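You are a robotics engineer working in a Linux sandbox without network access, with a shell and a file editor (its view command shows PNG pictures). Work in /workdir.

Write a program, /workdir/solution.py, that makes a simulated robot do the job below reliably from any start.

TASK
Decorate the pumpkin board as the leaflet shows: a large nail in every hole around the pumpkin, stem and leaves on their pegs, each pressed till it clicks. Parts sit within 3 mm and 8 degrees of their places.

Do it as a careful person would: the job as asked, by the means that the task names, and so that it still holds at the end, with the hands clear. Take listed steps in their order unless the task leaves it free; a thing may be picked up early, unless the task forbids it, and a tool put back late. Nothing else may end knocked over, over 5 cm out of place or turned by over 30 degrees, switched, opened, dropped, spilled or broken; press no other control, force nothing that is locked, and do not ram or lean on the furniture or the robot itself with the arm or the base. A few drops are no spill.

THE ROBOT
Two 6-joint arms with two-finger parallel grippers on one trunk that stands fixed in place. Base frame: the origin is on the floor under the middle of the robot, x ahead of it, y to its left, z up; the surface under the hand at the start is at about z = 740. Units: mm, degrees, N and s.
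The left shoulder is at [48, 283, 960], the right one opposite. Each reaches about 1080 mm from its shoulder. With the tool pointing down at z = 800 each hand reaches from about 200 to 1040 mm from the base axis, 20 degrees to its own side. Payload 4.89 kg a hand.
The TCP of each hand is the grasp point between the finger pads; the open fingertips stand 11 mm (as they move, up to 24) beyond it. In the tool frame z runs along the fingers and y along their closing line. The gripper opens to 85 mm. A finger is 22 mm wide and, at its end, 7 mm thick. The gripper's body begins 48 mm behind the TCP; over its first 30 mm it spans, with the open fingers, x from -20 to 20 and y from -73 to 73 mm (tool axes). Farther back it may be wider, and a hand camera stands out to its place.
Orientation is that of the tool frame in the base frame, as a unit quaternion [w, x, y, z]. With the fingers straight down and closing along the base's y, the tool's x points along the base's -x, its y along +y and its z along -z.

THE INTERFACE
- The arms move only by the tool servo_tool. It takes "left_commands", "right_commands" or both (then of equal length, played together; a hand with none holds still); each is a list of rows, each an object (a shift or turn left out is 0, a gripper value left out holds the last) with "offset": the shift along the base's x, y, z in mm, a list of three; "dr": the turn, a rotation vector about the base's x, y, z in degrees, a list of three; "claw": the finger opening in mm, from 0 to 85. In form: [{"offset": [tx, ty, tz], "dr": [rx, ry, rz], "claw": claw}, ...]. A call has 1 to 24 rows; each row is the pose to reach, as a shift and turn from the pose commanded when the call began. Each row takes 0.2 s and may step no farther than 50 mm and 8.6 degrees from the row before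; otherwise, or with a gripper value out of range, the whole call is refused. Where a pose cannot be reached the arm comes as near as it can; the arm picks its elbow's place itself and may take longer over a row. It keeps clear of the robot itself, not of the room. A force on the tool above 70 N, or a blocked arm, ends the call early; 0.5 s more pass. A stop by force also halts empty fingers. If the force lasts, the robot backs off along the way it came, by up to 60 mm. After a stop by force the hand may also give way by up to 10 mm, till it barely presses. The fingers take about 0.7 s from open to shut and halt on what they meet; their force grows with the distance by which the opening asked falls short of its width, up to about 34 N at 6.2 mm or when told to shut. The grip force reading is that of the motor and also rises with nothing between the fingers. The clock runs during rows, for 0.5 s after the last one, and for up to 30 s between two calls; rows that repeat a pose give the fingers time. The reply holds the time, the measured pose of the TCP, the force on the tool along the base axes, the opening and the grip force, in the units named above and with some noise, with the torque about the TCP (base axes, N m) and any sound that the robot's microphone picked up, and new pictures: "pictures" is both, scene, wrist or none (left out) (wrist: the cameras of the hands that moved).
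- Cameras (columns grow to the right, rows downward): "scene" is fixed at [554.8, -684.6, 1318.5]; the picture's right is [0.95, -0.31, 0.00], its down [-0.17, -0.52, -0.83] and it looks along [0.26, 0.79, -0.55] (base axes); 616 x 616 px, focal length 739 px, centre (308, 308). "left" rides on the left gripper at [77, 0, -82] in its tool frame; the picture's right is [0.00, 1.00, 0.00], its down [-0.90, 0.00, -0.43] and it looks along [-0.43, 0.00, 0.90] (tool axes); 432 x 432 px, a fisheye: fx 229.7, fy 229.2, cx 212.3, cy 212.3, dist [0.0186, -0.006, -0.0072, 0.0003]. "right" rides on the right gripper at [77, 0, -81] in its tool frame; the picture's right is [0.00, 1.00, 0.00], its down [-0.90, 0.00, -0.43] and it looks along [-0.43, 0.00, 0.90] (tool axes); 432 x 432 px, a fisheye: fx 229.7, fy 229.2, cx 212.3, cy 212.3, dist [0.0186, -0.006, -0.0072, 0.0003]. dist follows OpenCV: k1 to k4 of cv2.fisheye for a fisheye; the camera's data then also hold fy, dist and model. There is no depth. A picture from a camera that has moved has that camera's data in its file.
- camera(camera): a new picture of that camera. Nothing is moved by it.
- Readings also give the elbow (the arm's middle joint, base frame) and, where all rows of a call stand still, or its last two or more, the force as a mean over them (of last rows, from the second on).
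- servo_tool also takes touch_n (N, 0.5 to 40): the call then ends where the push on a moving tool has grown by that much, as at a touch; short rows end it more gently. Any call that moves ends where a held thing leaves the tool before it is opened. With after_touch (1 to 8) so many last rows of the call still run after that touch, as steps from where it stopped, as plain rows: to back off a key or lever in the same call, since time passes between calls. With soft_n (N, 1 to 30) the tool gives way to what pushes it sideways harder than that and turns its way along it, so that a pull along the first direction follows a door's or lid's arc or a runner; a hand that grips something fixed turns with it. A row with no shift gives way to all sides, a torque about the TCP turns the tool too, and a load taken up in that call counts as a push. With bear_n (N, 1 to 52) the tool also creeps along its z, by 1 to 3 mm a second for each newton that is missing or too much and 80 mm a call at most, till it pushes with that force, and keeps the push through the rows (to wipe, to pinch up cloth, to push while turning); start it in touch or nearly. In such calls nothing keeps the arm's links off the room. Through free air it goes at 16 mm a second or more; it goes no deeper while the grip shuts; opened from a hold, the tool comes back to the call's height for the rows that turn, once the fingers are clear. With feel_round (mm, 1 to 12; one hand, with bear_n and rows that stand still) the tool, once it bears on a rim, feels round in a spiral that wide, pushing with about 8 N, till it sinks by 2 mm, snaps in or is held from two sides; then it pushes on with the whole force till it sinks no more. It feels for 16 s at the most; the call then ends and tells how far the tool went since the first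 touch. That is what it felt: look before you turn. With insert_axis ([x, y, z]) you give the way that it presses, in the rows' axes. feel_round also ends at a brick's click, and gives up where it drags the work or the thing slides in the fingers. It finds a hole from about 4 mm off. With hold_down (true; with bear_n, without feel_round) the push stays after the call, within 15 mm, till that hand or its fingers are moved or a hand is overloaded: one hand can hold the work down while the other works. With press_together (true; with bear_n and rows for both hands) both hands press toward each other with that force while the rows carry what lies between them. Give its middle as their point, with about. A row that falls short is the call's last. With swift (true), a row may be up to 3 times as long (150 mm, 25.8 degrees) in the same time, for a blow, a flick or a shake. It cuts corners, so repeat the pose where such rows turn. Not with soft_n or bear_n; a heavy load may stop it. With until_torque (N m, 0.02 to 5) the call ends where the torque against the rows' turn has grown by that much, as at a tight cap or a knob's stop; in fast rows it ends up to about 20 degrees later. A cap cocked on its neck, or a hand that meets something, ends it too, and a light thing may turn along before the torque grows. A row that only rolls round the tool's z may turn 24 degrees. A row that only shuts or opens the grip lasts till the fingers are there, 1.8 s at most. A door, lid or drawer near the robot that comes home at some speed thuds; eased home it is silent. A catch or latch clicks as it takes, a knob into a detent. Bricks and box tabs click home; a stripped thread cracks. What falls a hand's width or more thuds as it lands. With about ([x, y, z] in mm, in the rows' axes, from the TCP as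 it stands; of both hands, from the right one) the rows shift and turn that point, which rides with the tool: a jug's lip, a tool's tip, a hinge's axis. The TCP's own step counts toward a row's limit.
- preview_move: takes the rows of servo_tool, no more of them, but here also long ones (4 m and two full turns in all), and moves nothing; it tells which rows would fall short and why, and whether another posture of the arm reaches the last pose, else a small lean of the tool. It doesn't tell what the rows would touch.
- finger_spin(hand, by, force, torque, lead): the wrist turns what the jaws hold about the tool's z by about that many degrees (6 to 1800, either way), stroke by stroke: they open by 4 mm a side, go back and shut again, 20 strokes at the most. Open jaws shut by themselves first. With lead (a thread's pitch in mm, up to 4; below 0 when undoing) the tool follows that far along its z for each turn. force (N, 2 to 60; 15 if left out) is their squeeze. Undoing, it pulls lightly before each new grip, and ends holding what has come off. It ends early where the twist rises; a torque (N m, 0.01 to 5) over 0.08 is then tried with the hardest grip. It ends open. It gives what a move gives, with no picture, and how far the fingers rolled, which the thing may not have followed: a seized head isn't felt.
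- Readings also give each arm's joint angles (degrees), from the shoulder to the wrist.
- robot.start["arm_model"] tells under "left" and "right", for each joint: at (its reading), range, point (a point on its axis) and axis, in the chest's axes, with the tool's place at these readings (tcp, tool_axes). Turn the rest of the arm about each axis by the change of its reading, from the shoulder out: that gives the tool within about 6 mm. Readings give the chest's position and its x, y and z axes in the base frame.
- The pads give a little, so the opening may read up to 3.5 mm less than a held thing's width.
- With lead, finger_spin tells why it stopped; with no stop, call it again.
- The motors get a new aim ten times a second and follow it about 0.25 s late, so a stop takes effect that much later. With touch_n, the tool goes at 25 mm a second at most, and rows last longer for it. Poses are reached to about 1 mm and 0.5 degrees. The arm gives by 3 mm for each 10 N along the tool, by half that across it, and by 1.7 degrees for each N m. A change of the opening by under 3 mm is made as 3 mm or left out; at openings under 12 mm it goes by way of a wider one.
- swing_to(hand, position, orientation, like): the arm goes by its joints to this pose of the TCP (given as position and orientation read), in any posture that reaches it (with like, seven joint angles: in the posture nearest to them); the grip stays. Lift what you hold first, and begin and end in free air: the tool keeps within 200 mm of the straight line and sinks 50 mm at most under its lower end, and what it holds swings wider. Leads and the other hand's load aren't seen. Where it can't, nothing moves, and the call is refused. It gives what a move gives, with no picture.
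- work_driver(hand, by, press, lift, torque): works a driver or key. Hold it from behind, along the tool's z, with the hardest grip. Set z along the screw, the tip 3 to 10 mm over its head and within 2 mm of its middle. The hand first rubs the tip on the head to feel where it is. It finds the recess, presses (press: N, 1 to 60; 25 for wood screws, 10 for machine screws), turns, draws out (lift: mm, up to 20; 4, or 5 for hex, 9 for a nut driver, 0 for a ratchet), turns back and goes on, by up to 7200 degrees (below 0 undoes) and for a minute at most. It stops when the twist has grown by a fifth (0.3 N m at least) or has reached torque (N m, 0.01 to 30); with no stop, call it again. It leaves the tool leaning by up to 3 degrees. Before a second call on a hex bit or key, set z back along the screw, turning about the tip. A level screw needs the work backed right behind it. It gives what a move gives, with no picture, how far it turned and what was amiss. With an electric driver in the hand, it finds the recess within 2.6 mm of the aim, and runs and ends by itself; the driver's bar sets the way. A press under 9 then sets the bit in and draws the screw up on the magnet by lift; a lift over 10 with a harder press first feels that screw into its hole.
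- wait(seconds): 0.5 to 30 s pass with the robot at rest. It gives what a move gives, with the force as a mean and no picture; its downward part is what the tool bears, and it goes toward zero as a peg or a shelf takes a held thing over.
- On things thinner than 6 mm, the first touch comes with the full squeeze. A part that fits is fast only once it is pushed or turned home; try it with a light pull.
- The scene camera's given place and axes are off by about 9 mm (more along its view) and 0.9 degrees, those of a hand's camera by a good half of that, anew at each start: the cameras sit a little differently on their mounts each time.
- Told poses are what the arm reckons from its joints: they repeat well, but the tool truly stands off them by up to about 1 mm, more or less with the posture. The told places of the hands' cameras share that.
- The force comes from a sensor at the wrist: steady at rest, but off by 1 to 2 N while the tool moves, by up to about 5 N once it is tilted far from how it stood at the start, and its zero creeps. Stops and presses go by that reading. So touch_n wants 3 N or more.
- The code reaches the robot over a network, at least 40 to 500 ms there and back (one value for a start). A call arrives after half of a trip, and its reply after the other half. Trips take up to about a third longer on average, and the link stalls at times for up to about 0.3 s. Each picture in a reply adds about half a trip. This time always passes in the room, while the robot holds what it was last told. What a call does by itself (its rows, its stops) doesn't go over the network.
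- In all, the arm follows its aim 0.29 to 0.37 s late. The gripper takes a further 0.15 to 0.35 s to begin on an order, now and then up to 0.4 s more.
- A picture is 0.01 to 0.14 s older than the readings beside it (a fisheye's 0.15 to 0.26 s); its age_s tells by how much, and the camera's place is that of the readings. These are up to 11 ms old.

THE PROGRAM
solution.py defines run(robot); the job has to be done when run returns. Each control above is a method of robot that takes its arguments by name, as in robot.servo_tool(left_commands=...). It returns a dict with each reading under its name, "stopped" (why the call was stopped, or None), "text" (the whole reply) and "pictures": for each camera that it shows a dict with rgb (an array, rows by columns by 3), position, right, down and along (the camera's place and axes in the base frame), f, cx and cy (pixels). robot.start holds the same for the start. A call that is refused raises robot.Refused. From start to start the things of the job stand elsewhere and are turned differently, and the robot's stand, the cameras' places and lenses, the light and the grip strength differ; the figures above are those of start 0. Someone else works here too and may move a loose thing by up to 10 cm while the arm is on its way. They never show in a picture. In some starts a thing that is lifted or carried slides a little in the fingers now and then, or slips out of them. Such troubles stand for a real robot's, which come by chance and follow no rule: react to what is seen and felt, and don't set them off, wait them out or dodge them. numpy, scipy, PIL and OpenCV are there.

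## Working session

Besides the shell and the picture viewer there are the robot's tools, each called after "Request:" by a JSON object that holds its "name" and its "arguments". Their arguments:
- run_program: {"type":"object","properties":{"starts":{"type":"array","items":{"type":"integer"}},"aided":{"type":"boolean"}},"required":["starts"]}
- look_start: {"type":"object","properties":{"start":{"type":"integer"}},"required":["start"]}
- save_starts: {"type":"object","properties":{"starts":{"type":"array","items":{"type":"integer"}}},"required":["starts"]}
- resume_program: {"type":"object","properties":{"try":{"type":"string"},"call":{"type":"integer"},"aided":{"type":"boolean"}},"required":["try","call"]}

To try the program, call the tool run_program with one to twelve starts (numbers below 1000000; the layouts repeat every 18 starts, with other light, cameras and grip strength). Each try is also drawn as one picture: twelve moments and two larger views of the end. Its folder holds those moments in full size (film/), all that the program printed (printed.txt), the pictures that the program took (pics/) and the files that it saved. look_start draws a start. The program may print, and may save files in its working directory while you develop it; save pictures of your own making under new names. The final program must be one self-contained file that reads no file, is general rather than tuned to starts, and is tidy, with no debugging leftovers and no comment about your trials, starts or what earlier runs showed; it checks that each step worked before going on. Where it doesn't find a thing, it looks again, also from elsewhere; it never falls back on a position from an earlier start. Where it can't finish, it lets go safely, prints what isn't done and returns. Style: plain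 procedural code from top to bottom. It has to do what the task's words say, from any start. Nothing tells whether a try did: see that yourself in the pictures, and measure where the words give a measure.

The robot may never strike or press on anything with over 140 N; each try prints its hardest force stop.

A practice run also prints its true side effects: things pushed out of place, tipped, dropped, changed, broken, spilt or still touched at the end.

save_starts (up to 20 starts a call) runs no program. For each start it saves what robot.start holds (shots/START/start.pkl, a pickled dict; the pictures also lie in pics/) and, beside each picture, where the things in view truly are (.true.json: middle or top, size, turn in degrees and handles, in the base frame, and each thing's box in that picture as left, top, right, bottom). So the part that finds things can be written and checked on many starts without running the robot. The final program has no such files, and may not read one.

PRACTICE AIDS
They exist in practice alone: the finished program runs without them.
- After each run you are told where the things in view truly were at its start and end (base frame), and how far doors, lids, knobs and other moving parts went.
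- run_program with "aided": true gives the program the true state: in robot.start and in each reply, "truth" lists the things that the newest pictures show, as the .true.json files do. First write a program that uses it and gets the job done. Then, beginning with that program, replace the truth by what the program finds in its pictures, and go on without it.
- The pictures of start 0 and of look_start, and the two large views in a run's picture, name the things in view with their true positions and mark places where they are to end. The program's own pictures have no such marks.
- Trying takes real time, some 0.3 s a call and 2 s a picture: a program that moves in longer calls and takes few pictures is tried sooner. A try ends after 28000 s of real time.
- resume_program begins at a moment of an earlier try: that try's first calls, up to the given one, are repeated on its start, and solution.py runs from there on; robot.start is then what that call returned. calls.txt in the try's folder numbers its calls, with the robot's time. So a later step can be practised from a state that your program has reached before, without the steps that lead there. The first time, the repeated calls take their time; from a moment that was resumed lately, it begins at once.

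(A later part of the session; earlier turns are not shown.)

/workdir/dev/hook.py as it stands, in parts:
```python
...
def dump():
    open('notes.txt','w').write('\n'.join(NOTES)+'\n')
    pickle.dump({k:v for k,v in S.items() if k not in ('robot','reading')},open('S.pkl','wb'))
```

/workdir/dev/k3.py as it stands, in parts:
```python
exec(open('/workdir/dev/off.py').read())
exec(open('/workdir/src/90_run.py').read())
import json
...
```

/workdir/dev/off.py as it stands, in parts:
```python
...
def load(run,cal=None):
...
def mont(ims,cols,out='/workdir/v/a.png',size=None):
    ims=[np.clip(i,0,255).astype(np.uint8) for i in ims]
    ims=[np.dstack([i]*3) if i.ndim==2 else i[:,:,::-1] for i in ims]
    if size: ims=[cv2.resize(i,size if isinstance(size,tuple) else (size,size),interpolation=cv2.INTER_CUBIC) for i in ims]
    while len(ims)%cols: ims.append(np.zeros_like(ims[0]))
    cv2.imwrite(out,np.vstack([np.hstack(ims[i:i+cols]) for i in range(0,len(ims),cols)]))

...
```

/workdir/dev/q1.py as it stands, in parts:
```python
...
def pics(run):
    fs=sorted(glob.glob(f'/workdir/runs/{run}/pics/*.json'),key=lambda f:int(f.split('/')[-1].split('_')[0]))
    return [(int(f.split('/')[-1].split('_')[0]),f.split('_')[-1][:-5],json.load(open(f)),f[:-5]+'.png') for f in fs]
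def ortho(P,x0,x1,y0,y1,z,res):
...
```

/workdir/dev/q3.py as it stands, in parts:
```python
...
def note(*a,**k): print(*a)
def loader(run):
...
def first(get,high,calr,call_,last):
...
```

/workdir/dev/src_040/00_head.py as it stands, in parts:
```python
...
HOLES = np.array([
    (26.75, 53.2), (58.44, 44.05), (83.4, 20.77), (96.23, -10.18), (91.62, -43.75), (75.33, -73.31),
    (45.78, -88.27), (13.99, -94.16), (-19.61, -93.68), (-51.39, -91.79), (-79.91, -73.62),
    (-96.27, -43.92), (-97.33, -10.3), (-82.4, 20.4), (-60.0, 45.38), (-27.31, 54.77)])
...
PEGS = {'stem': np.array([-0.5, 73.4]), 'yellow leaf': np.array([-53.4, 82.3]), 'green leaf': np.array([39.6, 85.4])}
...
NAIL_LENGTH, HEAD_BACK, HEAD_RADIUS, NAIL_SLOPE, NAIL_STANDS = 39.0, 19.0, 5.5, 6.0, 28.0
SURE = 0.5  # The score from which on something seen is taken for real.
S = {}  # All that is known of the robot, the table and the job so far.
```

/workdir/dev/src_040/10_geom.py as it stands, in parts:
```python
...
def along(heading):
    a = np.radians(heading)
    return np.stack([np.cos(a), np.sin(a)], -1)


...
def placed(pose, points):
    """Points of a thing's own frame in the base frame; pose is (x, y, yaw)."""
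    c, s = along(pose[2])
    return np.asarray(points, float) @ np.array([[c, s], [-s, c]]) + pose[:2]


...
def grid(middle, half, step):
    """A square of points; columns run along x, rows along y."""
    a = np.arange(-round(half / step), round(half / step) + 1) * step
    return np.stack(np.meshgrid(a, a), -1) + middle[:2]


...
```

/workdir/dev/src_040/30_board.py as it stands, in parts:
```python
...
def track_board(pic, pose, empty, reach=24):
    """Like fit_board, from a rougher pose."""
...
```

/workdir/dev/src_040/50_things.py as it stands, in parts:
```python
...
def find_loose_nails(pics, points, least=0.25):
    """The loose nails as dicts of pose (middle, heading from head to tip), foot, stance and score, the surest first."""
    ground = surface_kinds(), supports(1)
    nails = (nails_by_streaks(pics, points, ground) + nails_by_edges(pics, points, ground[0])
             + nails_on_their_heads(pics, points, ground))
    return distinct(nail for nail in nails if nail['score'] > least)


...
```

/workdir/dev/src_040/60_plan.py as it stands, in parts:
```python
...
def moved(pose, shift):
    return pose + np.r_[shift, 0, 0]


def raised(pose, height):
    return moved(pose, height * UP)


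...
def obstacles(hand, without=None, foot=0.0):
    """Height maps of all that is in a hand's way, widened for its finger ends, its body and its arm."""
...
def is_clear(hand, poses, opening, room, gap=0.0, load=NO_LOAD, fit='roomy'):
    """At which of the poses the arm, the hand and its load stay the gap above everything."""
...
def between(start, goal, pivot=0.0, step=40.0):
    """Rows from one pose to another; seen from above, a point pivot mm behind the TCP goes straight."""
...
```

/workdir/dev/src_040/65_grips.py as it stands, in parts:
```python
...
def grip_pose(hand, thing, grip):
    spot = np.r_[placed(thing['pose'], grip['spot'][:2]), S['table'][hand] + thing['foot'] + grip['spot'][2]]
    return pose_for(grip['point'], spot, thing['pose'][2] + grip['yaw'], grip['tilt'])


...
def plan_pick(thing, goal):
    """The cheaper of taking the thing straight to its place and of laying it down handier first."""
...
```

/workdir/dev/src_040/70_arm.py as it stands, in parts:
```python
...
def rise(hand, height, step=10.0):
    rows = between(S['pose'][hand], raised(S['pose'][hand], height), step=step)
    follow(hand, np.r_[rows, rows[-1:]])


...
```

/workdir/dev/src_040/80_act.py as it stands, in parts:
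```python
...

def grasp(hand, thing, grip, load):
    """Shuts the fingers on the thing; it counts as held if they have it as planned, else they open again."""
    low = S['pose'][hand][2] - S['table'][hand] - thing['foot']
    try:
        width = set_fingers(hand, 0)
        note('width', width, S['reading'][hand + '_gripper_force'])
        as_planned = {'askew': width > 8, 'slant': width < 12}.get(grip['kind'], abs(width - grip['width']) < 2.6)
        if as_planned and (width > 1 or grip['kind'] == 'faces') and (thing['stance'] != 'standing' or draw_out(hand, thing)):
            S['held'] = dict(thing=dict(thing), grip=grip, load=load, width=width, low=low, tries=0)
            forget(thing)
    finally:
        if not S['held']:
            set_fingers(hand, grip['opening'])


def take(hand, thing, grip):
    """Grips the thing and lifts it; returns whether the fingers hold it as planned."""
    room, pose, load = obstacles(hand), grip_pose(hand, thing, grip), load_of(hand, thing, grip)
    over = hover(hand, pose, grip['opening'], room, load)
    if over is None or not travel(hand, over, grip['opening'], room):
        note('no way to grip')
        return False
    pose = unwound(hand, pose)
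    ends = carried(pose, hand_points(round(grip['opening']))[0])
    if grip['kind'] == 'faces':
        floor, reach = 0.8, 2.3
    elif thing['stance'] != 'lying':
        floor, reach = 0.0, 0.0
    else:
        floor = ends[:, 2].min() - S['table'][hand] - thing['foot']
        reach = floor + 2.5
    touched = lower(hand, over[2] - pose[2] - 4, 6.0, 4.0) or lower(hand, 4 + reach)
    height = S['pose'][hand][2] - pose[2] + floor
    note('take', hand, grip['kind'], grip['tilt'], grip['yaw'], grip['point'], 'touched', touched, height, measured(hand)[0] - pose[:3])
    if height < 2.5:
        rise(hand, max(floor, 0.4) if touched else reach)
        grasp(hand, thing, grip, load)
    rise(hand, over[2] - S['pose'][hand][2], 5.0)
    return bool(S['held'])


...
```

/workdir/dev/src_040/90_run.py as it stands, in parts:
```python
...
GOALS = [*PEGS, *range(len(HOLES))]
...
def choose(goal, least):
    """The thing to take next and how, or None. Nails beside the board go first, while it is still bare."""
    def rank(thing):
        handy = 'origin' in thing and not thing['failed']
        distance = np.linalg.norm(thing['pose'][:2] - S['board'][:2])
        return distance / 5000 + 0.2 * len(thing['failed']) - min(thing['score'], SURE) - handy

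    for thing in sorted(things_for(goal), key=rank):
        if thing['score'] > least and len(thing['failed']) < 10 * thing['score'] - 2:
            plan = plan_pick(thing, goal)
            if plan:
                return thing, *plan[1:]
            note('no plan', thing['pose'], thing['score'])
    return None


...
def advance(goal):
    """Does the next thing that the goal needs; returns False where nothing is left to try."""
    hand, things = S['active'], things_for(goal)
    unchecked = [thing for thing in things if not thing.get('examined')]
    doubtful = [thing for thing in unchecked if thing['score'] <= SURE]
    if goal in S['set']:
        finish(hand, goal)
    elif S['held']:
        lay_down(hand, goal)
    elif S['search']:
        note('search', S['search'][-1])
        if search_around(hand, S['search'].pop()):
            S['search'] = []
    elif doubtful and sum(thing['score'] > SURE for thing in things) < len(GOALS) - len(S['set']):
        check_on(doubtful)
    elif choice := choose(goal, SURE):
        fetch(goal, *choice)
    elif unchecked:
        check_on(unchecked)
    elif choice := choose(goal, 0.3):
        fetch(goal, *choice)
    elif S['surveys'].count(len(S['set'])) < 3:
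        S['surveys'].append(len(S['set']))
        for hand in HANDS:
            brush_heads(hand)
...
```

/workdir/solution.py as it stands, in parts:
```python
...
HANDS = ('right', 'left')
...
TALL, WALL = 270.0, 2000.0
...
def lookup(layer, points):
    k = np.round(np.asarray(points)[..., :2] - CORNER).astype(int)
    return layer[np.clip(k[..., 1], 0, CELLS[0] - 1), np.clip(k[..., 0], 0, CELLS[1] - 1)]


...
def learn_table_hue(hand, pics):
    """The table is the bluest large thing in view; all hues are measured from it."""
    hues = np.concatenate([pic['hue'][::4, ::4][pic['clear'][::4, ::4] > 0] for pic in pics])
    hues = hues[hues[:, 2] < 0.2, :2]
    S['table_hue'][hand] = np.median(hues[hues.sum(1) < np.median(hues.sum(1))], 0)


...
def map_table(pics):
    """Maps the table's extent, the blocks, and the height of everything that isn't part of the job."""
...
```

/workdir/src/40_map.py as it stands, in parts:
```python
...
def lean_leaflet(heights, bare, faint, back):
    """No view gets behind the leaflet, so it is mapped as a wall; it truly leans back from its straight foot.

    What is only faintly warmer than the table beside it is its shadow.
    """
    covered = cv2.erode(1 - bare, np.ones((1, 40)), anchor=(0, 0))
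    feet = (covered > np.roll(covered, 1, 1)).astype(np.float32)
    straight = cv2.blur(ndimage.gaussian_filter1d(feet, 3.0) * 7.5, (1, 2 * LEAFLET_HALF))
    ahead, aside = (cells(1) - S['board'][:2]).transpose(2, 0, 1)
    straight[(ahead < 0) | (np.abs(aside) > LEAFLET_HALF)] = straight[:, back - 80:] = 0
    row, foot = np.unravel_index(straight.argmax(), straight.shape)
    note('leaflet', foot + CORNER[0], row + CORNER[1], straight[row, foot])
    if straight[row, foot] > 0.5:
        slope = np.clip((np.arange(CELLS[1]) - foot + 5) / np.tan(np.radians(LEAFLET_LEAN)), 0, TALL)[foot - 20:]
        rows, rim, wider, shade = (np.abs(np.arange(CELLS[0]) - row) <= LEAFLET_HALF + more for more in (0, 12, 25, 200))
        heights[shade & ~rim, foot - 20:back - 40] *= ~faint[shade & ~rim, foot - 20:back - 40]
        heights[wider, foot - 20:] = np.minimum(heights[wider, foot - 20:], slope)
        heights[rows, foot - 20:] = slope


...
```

View /workdir/v/b.png

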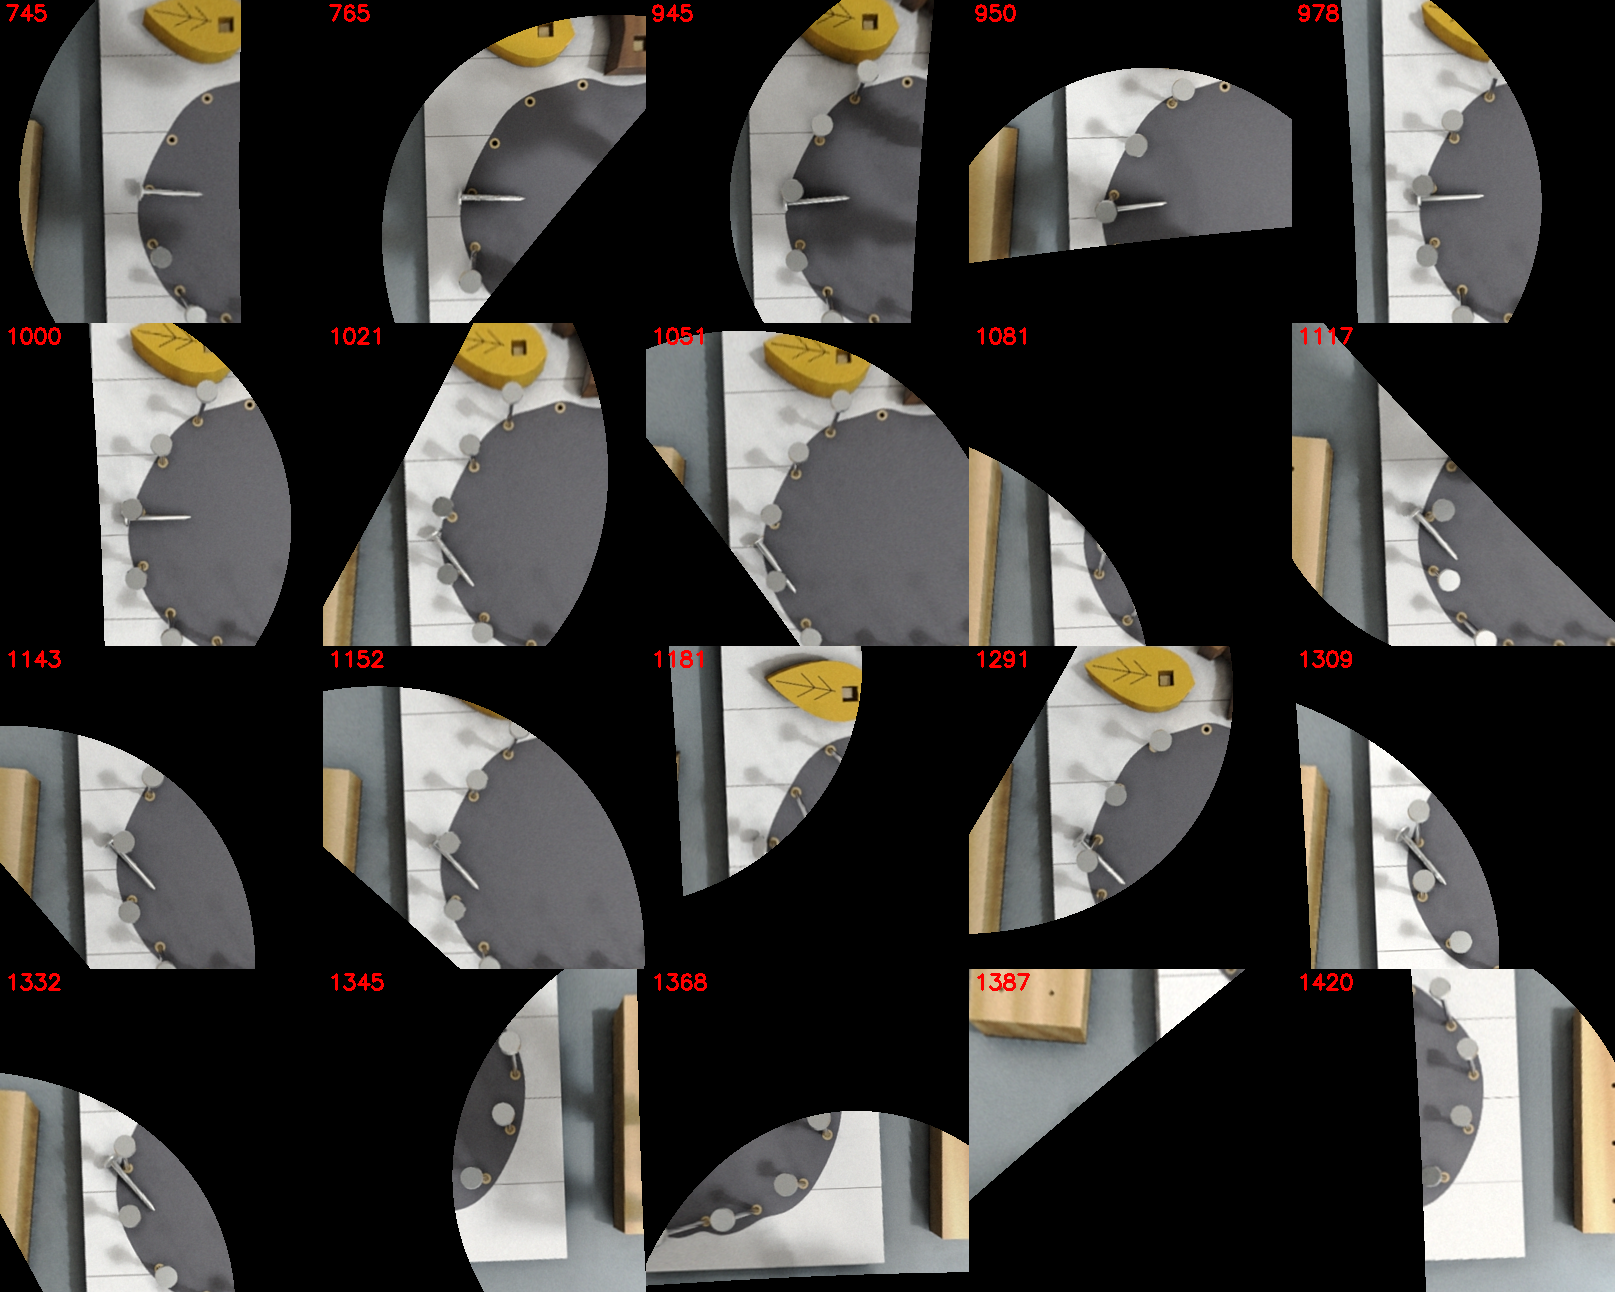

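```bash
cd /workdir; cat > dev/q5.py <<'E'
exec(open('/workdir/dev/q3.py').read().split("if __name__")[0])
P=q1.pics('041_start159')
print(' '.join(f"{n}{c[0]}({j['position'][0]:.0f},{j['position'][1]:.0f},{j['position'][2]:.0f})" for n,c,j,f in P if n<160 or 690<n<746))
E
python3 dev/q5.py; cat v/q3.txt
```

```text
0l(605,303,1061) 0s(492,42,1854) 0r(624,-331,1126) 5r(572,-50,1090) 7r(573,-280,1091) 9r(573,-480,1091) 12r(483,-520,1240) 14r(622,-679,1241) 16r(683,-480,1241) 19r(643,-300,1240) 21r(759,-51,1091) 24r(774,-279,1091) 26r(772,-480,1091) 29r(900,-483,1091) 31r(960,-281,1091) 35l(573,350,1091) 37l(573,130,1091) 40l(773,130,1091) 42l(773,351,1091) 45l(959,350,1091) 50r(725,13,1011) 52r(735,14,926) 54r(716,112,901) 57r(802,8,952) 61r(758,-40,910) 63r(780,-15,958) 66r(523,-295,966) 68r(523,-160,966) 71r(523,-25,966) 73r(683,-26,966) 76r(683,-161,966) 78r(683,-295,966) 80r(823,-296,966) 83r(823,-161,966) 85r(783,-26,966) 88r(939,-27,981) 90r(958,-162,981) 92r(959,-296,981) 99l(728,14,1011) 101l(738,14,926) 103l(719,-83,901) 106l(805,21,954) 109l(761,68,910) 112l(783,44,958) 114l(522,394,967) 117l(523,255,966) 119l(523,114,966) 121l(682,115,966) 123l(683,255,967) 126l(683,395,966) 128l(822,394,966) 130l(823,255,967) 132l(823,115,966) 135l(934,114,981) 137l(959,254,982) 139l(959,394,981) 145r(925,-306,899) 148r(938,-277,900) 698r(581,-160,899) 700r(559,-197,905) 710r(646,-59,847) 715r(638,47,841) 725l(522,193,900) 727l(561,212,905) 738l(774,161,849) 745l(783,128,900)
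```

```bash
cd /workdir; cat > dev/q5.py <<'E'
exec(open('/workdir/dev/q3.py').read().split("if __name__")[0])
get=loader('041_start159')
pics,o1=first(get,45,(50,63),(99,112),139)
S['set']=list(PEGS)+list(range(12)); S['done']=list(S['set'])
p=get(738,738,11)[0]; print(S['board']); 
for q in get(745,753,85)[:3]: print(track_board(q,S['board'],[12,13,14,15]))
pickle.dump(S,open('/workdir/dev/state159.pkl','wb'))
for r in ((745,753),(765,769)):
    ps=get(*r)
    print(r,[(t['pose'].round().tolist(),t['stance'],round(float(t['score']),2),round(float(t['lead']),2)) for t in find_loose_nails(ps,grid(np.array([780,100.]),100,1.0),0.15)])
E
time python3 dev/q5.py; cat v/q3.txt
```

```text
leaflet 990.0 29.0 0.92644346
leaflet 991.0 27.0 0.9572988
[795.51  12.86 271.31]
[795.36  13.72 271.27]
[795.25  12.92 271.04]
[795.17  13.56 271.12]
(745, 753) [([781.0, 100.0, 85.0], 'lying', 0.43, 0.16), ([738.0, 112.0, 24.0], 'lying', 0.17, 0.12), ([865.0, 129.0, 264.0], 'lying', 0.16, 0.07)]
(765, 769) [([781.0, 97.0, 266.0], 'lying', 0.47, 0.16), ([699.0, 121.0, 64.0], 'lying', 0.29, 0.19), ([722.0, 102.0, 36.0], 'lying', 0.16, 0.1)]
real	0m36.615s
user	0m36.591s
sys	0m0.470s
```

View /workdir/v/q3.png

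```text
The path /workdir/v/q3.png does not exist. Please provide a valid path.
```

```bash
cd /workdir; python3 - <<'E'
f='/workdir/src/90_run.py'; s=open(f).read()
s=s.replace('''    """The thing to take next and how, or None. Nails beside the board go first, while it is still bare."""
''','''    """The thing to take next and how, or None. Nails on and beside the board go first, before set ones hem them in."""
''')
s=s.replace('''        return distance / 5000 + 0.2 * len(thing['failed']) - min(thing['score'], SURE) - handy
''','''        fallen = thing['foot'] > 0 and distance < 150
        return distance / 5000 + 0.2 * len(thing['failed']) - min(thing['score'], SURE) - handy - 0.15 * fallen
''')
s=s.replace('''    doubtful = [thing for thing in unchecked if thing['score'] <= SURE]
''','''    doubtful = [thing for thing in unchecked if thing['score'] <= SURE]
    too_few = sum(thing['score'] > SURE for thing in things) < len(GOALS) - len(S['set'])
''')
s=s.replace('''    elif doubtful and sum(thing['score'] > SURE for thing in things) < len(GOALS) - len(S['set']):
''','''    elif doubtful and too_few:
''')
s=s.replace('''    elif choice := choose(goal, SURE):
''','''    elif choice := choose(goal, 0.38 if too_few else SURE):
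''')
open(f,'w').write(s)
f='/workdir/src/80_act.py'; s=open(f).read()
s=s.replace('''def take(hand, thing, grip):
''','''def slide_free(hand, nail):
    """Draws the gripped nail out from under the heads of the set ones, so that it can be lifted."""
    outline = placed(nail['pose'], np.r_[np.linspace((-20, 0), (20, 0), 11), [(-HEAD_BACK, -5), (-HEAD_BACK, 5)]])
    standing = placed(S['board'], HOLES[[k for k in range(len(HOLES)) if k in S['set']]])

    def gap(shift):
        return np.linalg.norm(outline[:, None] + shift - standing, axis=-1).min(initial=10)

    if gap(0) < 8:
        start, room = raised(S['pose'][hand], 2), obstacles(hand)
        for shift in [length * along(bearing) for length in (3, 6, 9, 13, 18) for bearing in range(0, 360, 20)]:
            way = between(start, moved(start, np.r_[shift, 0]), step=2.0)
            gaps = [gap(pose[:2] - start[:2]) for pose in way]
            if gaps[-1] > 9 and min(gaps) > gap(0) - 0.5 and is_clear(hand, way, opening_of(hand), room, fit='tight').all():
                follow(hand, [start, *way, way[-1]])
                return


def take(hand, thing, grip):
''')
s=s.replace('''        grasp(hand, thing, grip, load)
    rise(hand, over[2] - S['pose'][hand][2], 5.0)
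''','''        grasp(hand, thing, grip, load)
    if S['held'] and thing['name'] == 'nail':
        slide_free(hand, thing)
    rise(hand, over[2] - S['pose'][hand][2], 5.0)
''')
open(f,'w').write(s)
E
diff src/90_run.py dev/src_040/90_run.py; grep -n "def placed" -A8 src/10_geom.py; cat v/q3.txt; ls v/q3.png
cat > dev/q6.py <<'E'
exec(open('/workdir/dev/q3.py').read().split("if __name__")[0])
exec(open('/workdir/src/90_run.py').read())
S.update(pickle.load(open('/workdir/dev/state159.pkl','rb')))
get=loader('041_start159')
n=max(find_loose_nails(get(765,769),grid(np.array([780,100.]),50,1.0),0.3),key=lambda t:t['score']); n.update(failed=[],examined=True)
far=dict(name='nail',pose=np.array([718,338,210.]),foot=0.0,stance='lying',score=1.0,lead=1,failed=[])
S['loose']=[far,n]
c=choose(12,0.38); print('first choice',c[0]['pose'],c[1],c[2]['kind'],c[2]['tilt'],c[3])
def follow(hand,poses,**k): print('follow',np.array(poses)[[0,-1]],len(poses))
def opening_of(hand): return 2.5
for st,pose in ((12,n['pose']),(15,np.array([775,94,272.])),(15,np.array([761,110,225.])),(0,n['pose'])):
    S['set']=list(PEGS)+list(range(st))
    if st==15: S['board']=np.array([790,17,273.])
    n['pose']=pose
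    plan=plan_pick(n,15); print(st,pose,plan and (plan[0],plan[1],{k:plan[2][k] for k in('kind','spot','yaw','tilt')}))
    if plan:
        S['pose'][plan[1]]=grip_pose(plan[1],n,plan[2]); sv=n['score']; n['score']=0; slide_free(plan[1],n); n['score']=sv
E
time python3 dev/q6.py
```

```text
17c17
<     """The thing to take next and how, or None. Nails on and beside the board go first, before set ones hem them in."""
---
>     """The thing to take next and how, or None. Nails beside the board go first, while it is still bare."""
21,22c21
<         fallen = thing['foot'] > 0 and distance < 150
<         return distance / 5000 + 0.2 * len(thing['failed']) - min(thing['score'], SURE) - handy - 0.15 * fallen
---
>         return distance / 5000 + 0.2 * len(thing['failed']) - min(thing['score'], SURE) - handy
63d61
<     too_few = sum(thing['score'] > SURE for thing in things) < len(GOALS) - len(S['set'])
72c70
<     elif doubtful and too_few:
---
>     elif doubtful and sum(thing['score'] > SURE for thing in things) < len(GOALS) - len(S['set']):
74c72
<     elif choice := choose(goal, 0.38 if too_few else SURE):
---
>     elif choice := choose(goal, SURE):
29:def placed(pose, points):
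30-    """Points of a thing's own frame in the base frame; pose is (x, y, yaw)."""
31-    c, s = along(pose[2])
32-    return np.asarray(points, float) @ np.array([[c, s], [-s, c]]) + pose[:2]
33-
34-
35-def at_height(points, z):
36-    points = np.asarray(points, float)
37-    return np.concatenate([points[..., :2], np.zeros_like(points[..., :1]) + np.asarray(z)[..., None]], -1)
leaflet 988.0 30.0 0.87380266
leaflet 988.0 28.0 0.9383453
stem [ 885.07 -170.08  217.88] 1.0
yellow leaf [927.81 366.35 305.96] 1.0
green leaf [920.58 230.47 109.22] 1.0
nail [772.87 368.74 148.68] 1.1
nail [610.95 120.84 188.74] 1.05
nail [619.69 155.76 345.24] 1.05
nail [632.96 256.18  -2.95] 1.03
nail [624.08  -4.52 285.35] 1.01
nail [ 624.42 -141.73  271.34] 1.0
nail [780.64 294.88 172.53] 0.98
nail [719.9  177.33 334.63] 0.91
nail [1043.48  280.62  243.22] 0.9
nail [676.06 299.68  20.12] 0.9
nail [ 703.88 -121.77  190.03] 0.88
nail [586.48  25.19  75.28] 0.86
nail [662.2  -59.41  36.87] 0.81
nail [ 591.88 -195.48   70.13] 0.76
nail [668.01 -20.69  72.43] 0.75
nail [ 980.25 -265.92  350.09] 0.59
nail [1027.41  246.54  248.45] 0.34
nail [950.11 372.53 267.71] 0.28
nail [662. 301.   0.] 0.27
NEAR {'score': np.float64(0.9038967362401475), 'failed': [], 'name': 'nail', 'pose': array([1043.48,  280.62,  243.22]), 'foot': 0.0, 'stance': 'lying', 'lead': np.float64(0.44692244348370785)}
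(np.float64(10.340833441406389), 'left', {'kind': 'faces', 'point': array([ 0.  ,  0.  , 26.18]), 'spot': (-19.0, 0, 5.5), 'yaw': 270, 'tilt': 30, 'width': 1.0, 'opening': 12, 'cost': 2.75}, False)
v/q3.png
first choice [781.01  97.23 266.46] left head 50.0 True
12 [781.01  97.23 266.46] (np.float64(1.0), 'left', {'kind': 'head', 'spot': (-19.0, 0, 5.5), 'yaw': 180, 'tilt': 50.0})
15 [775.  94. 272.] (np.float64(8.125), 'left', {'kind': 'shank', 'spot': (4, 0, 3.1), 'yaw': 0, 'tilt': 0})
follow [[775.14  90.   785.44 272.     0.  ]
 [765.18  81.65 785.44 272.     0.  ]] 9
15 [761. 110. 225.] (np.float64(14.410493827160494), 'left', {'kind': 'faces', 'spot': (-19.0, 0, 5.5), 'yaw': 70, 'tilt': 0})
follow [[769.79 133.4  792.26 295.     0.  ]
 [769.27 136.36 792.26 295.     0.  ]] 4
0 [781.01  97.23 266.46] (np.float64(0.0), 'left', {'kind': 'head', 'spot': (-19.0, 0, 5.5), 'yaw': 180, 'tilt': 50.0})
real	0m4.284s
user	0m4.281s
sys	0m0.195s
```

View /workdir/v/q3.png

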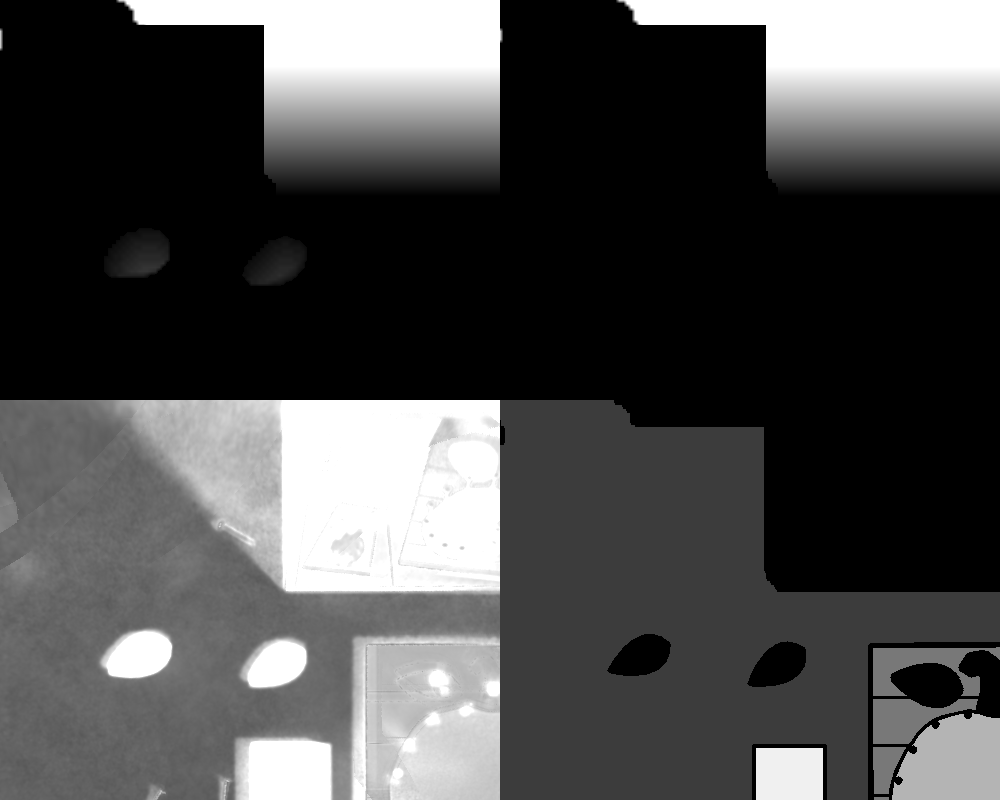

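```bash
cd /workdir; cat > dev/q7.py <<'E'
exec(open('/workdir/dev/q3.py').read().split("if __name__")[0])
ims=[]
for run in sys.argv[2:]:
    get=loader(run)
    S.update(set=[],done=[],charted=WALL,mount={h:np.zeros(6) for h in HANDS},table={h:740.0 for h in HANDS},table_hue={})
    pics=get(1,52)[:17]
    for h in HANDS: learn_table_hue(h,[p for p in pics if p['hand']==h])
    S['board']=np.array([810,25,270.]) if not run.endswith(('159','123')) else np.array([796,14,271.])
    print(run,end=' '); map_table(pics)
    P=[p for p in q1.pics(run) if 0<p[0]<140]
    o=q1.ortho(P,900,1200,-450,500,740,2.0)[:,:,::-1].copy()
    X,Y=np.meshgrid(np.arange(1200,900,-2.0),np.arange(500,-450,-2.0),indexing='ij')
    m=(lookup(S['others'],np.dstack([X,Y]))>0).astype(np.uint8)
    o[(m-cv2.erode(m,np.ones((3,3))))>0]=(255,0,0); ims.append(o)
mont(ims,1,f'/workdir/v/{sys.argv[1]}.png')
E
export OMP_NUM_THREADS=1; timeout 100 python3 dev/q7.py m1 041_start137 041_start140 041_start143 041_start156 038_start114 & timeout 100 python3 dev/q7.py m2 040_start118 040_start124 040_start134 038_start117 038_start120; wait
python3 -c "
import cv2,numpy as np
cv2.imwrite('/workdir/v/a.png',cv2.resize(np.hstack([cv2.imread('/workdir/v/m1.png'),cv2.imread('/workdir/v/m2.png')]),None,fx=1.5,fy=1.5))"
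python3 dev/strip.py; python3 -m py_compile solution.py; grep -c "note(" solution.py; diff solution.py dev/final_040.py | grep -c '^[<>]'
```

```text
040_start118 leaflet 990.0 29.0 0.67425716
040_start124 leaflet 987.0 129.0 0.86077935
040_start134 leaflet 991.0 20.0 0.6793039
038_start117 leaflet 991.0 30.0 0.5899124
038_start120 leaflet 985.0 22.0 0.7194209
041_start137 leaflet 988.0 31.0 0.8411601
041_start140 leaflet 993.0 29.0 0.8667749
041_start143 leaflet 982.0 4.0 0.7371944
041_start156 leaflet 985.0 29.0 0.60657
038_start114 leaflet 990.0 85.0 0.80441415
unused top-level: []
2181 lines; longest 129
0
47
```

View /workdir/v/a.png

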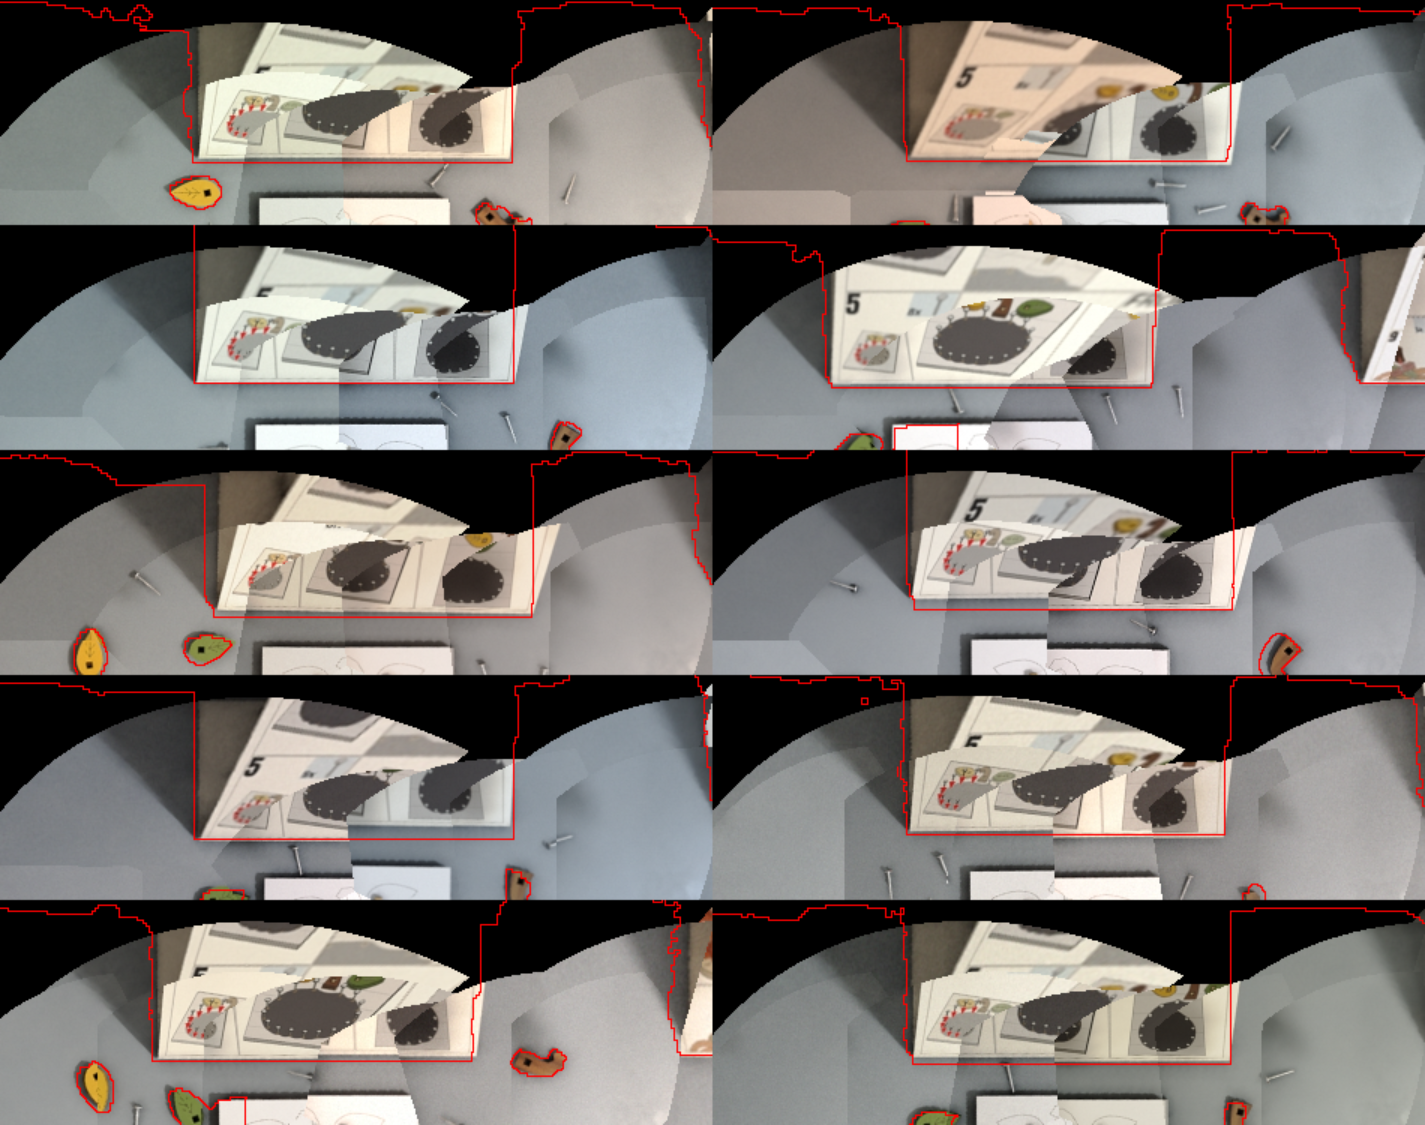

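```bash
cd /workdir; sed -i 's/for more in (0, 12, 25, 200))/for more in (0, 12, 25, 150))/' src/40_map.py; python3 dev/strip.py; python3 -m py_compile solution.py && cp solution.py dev/final_042.py && cp -r src dev/src_042; diff dev/final_040.py solution.py; md5sum solution.py; pgrep -af python
```

```text
unused top-level: []
2181 lines; longest 129
534,535c534,538
< def lean_leaflet(heights, bare, back):
<     """No view gets behind the leaflet, so it is mapped as a wall; it truly leans back from its straight foot."""
---
> def lean_leaflet(heights, bare, faint, back):
>     """No view gets behind the leaflet, so it is mapped as a wall; it truly leans back from its straight foot.
> 
>     What is only faintly warmer than the table beside it is its shadow.
>     """
544c547,548
<         rows, wider = (np.abs(np.arange(CELLS[0]) - row) <= LEAFLET_HALF + more for more in (0, 25))
---
>         rows, rim, wider, shade = (np.abs(np.arange(CELLS[0]) - row) <= LEAFLET_HALF + more for more in (0, 12, 25, 150))
>         heights[shade & ~rim, foot - 20:back - 40] *= ~faint[shade & ~rim, foot - 20:back - 40]
561,562c565,567
<     covered = ((cv2.GaussianBlur(hue.sum(-1), (0, 0), 1) > 0.06) | ~seen).astype(np.uint8)
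<     covered = enlarge(cv2.morphologyEx(covered, cv2.MORPH_OPEN, np.ones((4, 4))), 2)
---
>     warmth = np.where(seen, cv2.GaussianBlur(hue.sum(-1), (0, 0), 1), 1)
>     covered, solid = (enlarge(cv2.morphologyEx((warmth > least).astype(np.uint8), cv2.MORPH_OPEN, np.ones((4, 4))), 2)
>                       for least in (0.06, 0.2))
572c577
<     lean_leaflet(heights, bare, back)
---
>     lean_leaflet(heights, bare, grown(solid, 12) < 0.5, back)
1809a1815,1832
> def slide_free(hand, nail):
>     """Draws the gripped nail out from under the heads of the set ones, so that it can be lifted."""
>     outline = placed(nail['pose'], np.r_[np.linspace((-20, 0), (20, 0), 11), [(-HEAD_BACK, -5), (-HEAD_BACK, 5)]])
>     standing = placed(S['board'], HOLES[[k for k in range(len(HOLES)) if k in S['set']]])
> 
>     def gap(shift):
>         return np.linalg.norm(outline[:, None] + shift - standing, axis=-1).min(initial=10)
> 
>     if gap(0) < 8:
>         start, room = raised(S['pose'][hand], 2), obstacles(hand)
>         for shift in [length * along(bearing) for length in (3, 6, 9, 13, 18) for bearing in range(0, 360, 20)]:
>             way = between(start, moved(start, np.r_[shift, 0]), step=2.0)
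>             gaps = [gap(pose[:2] - start[:2]) for pose in way]
>             if gaps[-1] > 9 and min(gaps) > gap(0) - 0.5 and is_clear(hand, way, opening_of(hand), room, fit='tight').all():
>                 follow(hand, [start, *way, way[-1]])
>                 return
> 
> 
1829a1853,1854
>     if S['held'] and thing['name'] == 'nail':
>         slide_free(hand, thing)
2060c2085
<     """The thing to take next and how, or None. Nails beside the board go first, while it is still bare."""
---
>     """The thing to take next and how, or None. Nails on and beside the board go first, before set ones hem them in."""
2064c2089,2090
<         return distance / 5000 + 0.2 * len(thing['failed']) - min(thing['score'], SURE) - handy
---
>         fallen = thing['foot'] > 0 and distance < 150
>         return distance / 5000 + 0.2 * len(thing['failed']) - min(thing['score'], SURE) - handy - 0.15 * fallen
2101a2128
>     too_few = sum(thing['score'] > SURE for thing in things) < len(GOALS) - len(S['set'])
2109c2136
<     elif doubtful and sum(thing['score'] > SURE for thing in things) < len(GOALS) - len(S['set']):
---
>     elif doubtful and too_few:
2111c2138
<     elif choice := choose(goal, SURE):
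---
>     elif choice := choose(goal, 0.38 if too_few else SURE):
00cf55cf25e8d998cb76fe184185114c  solution.py
```

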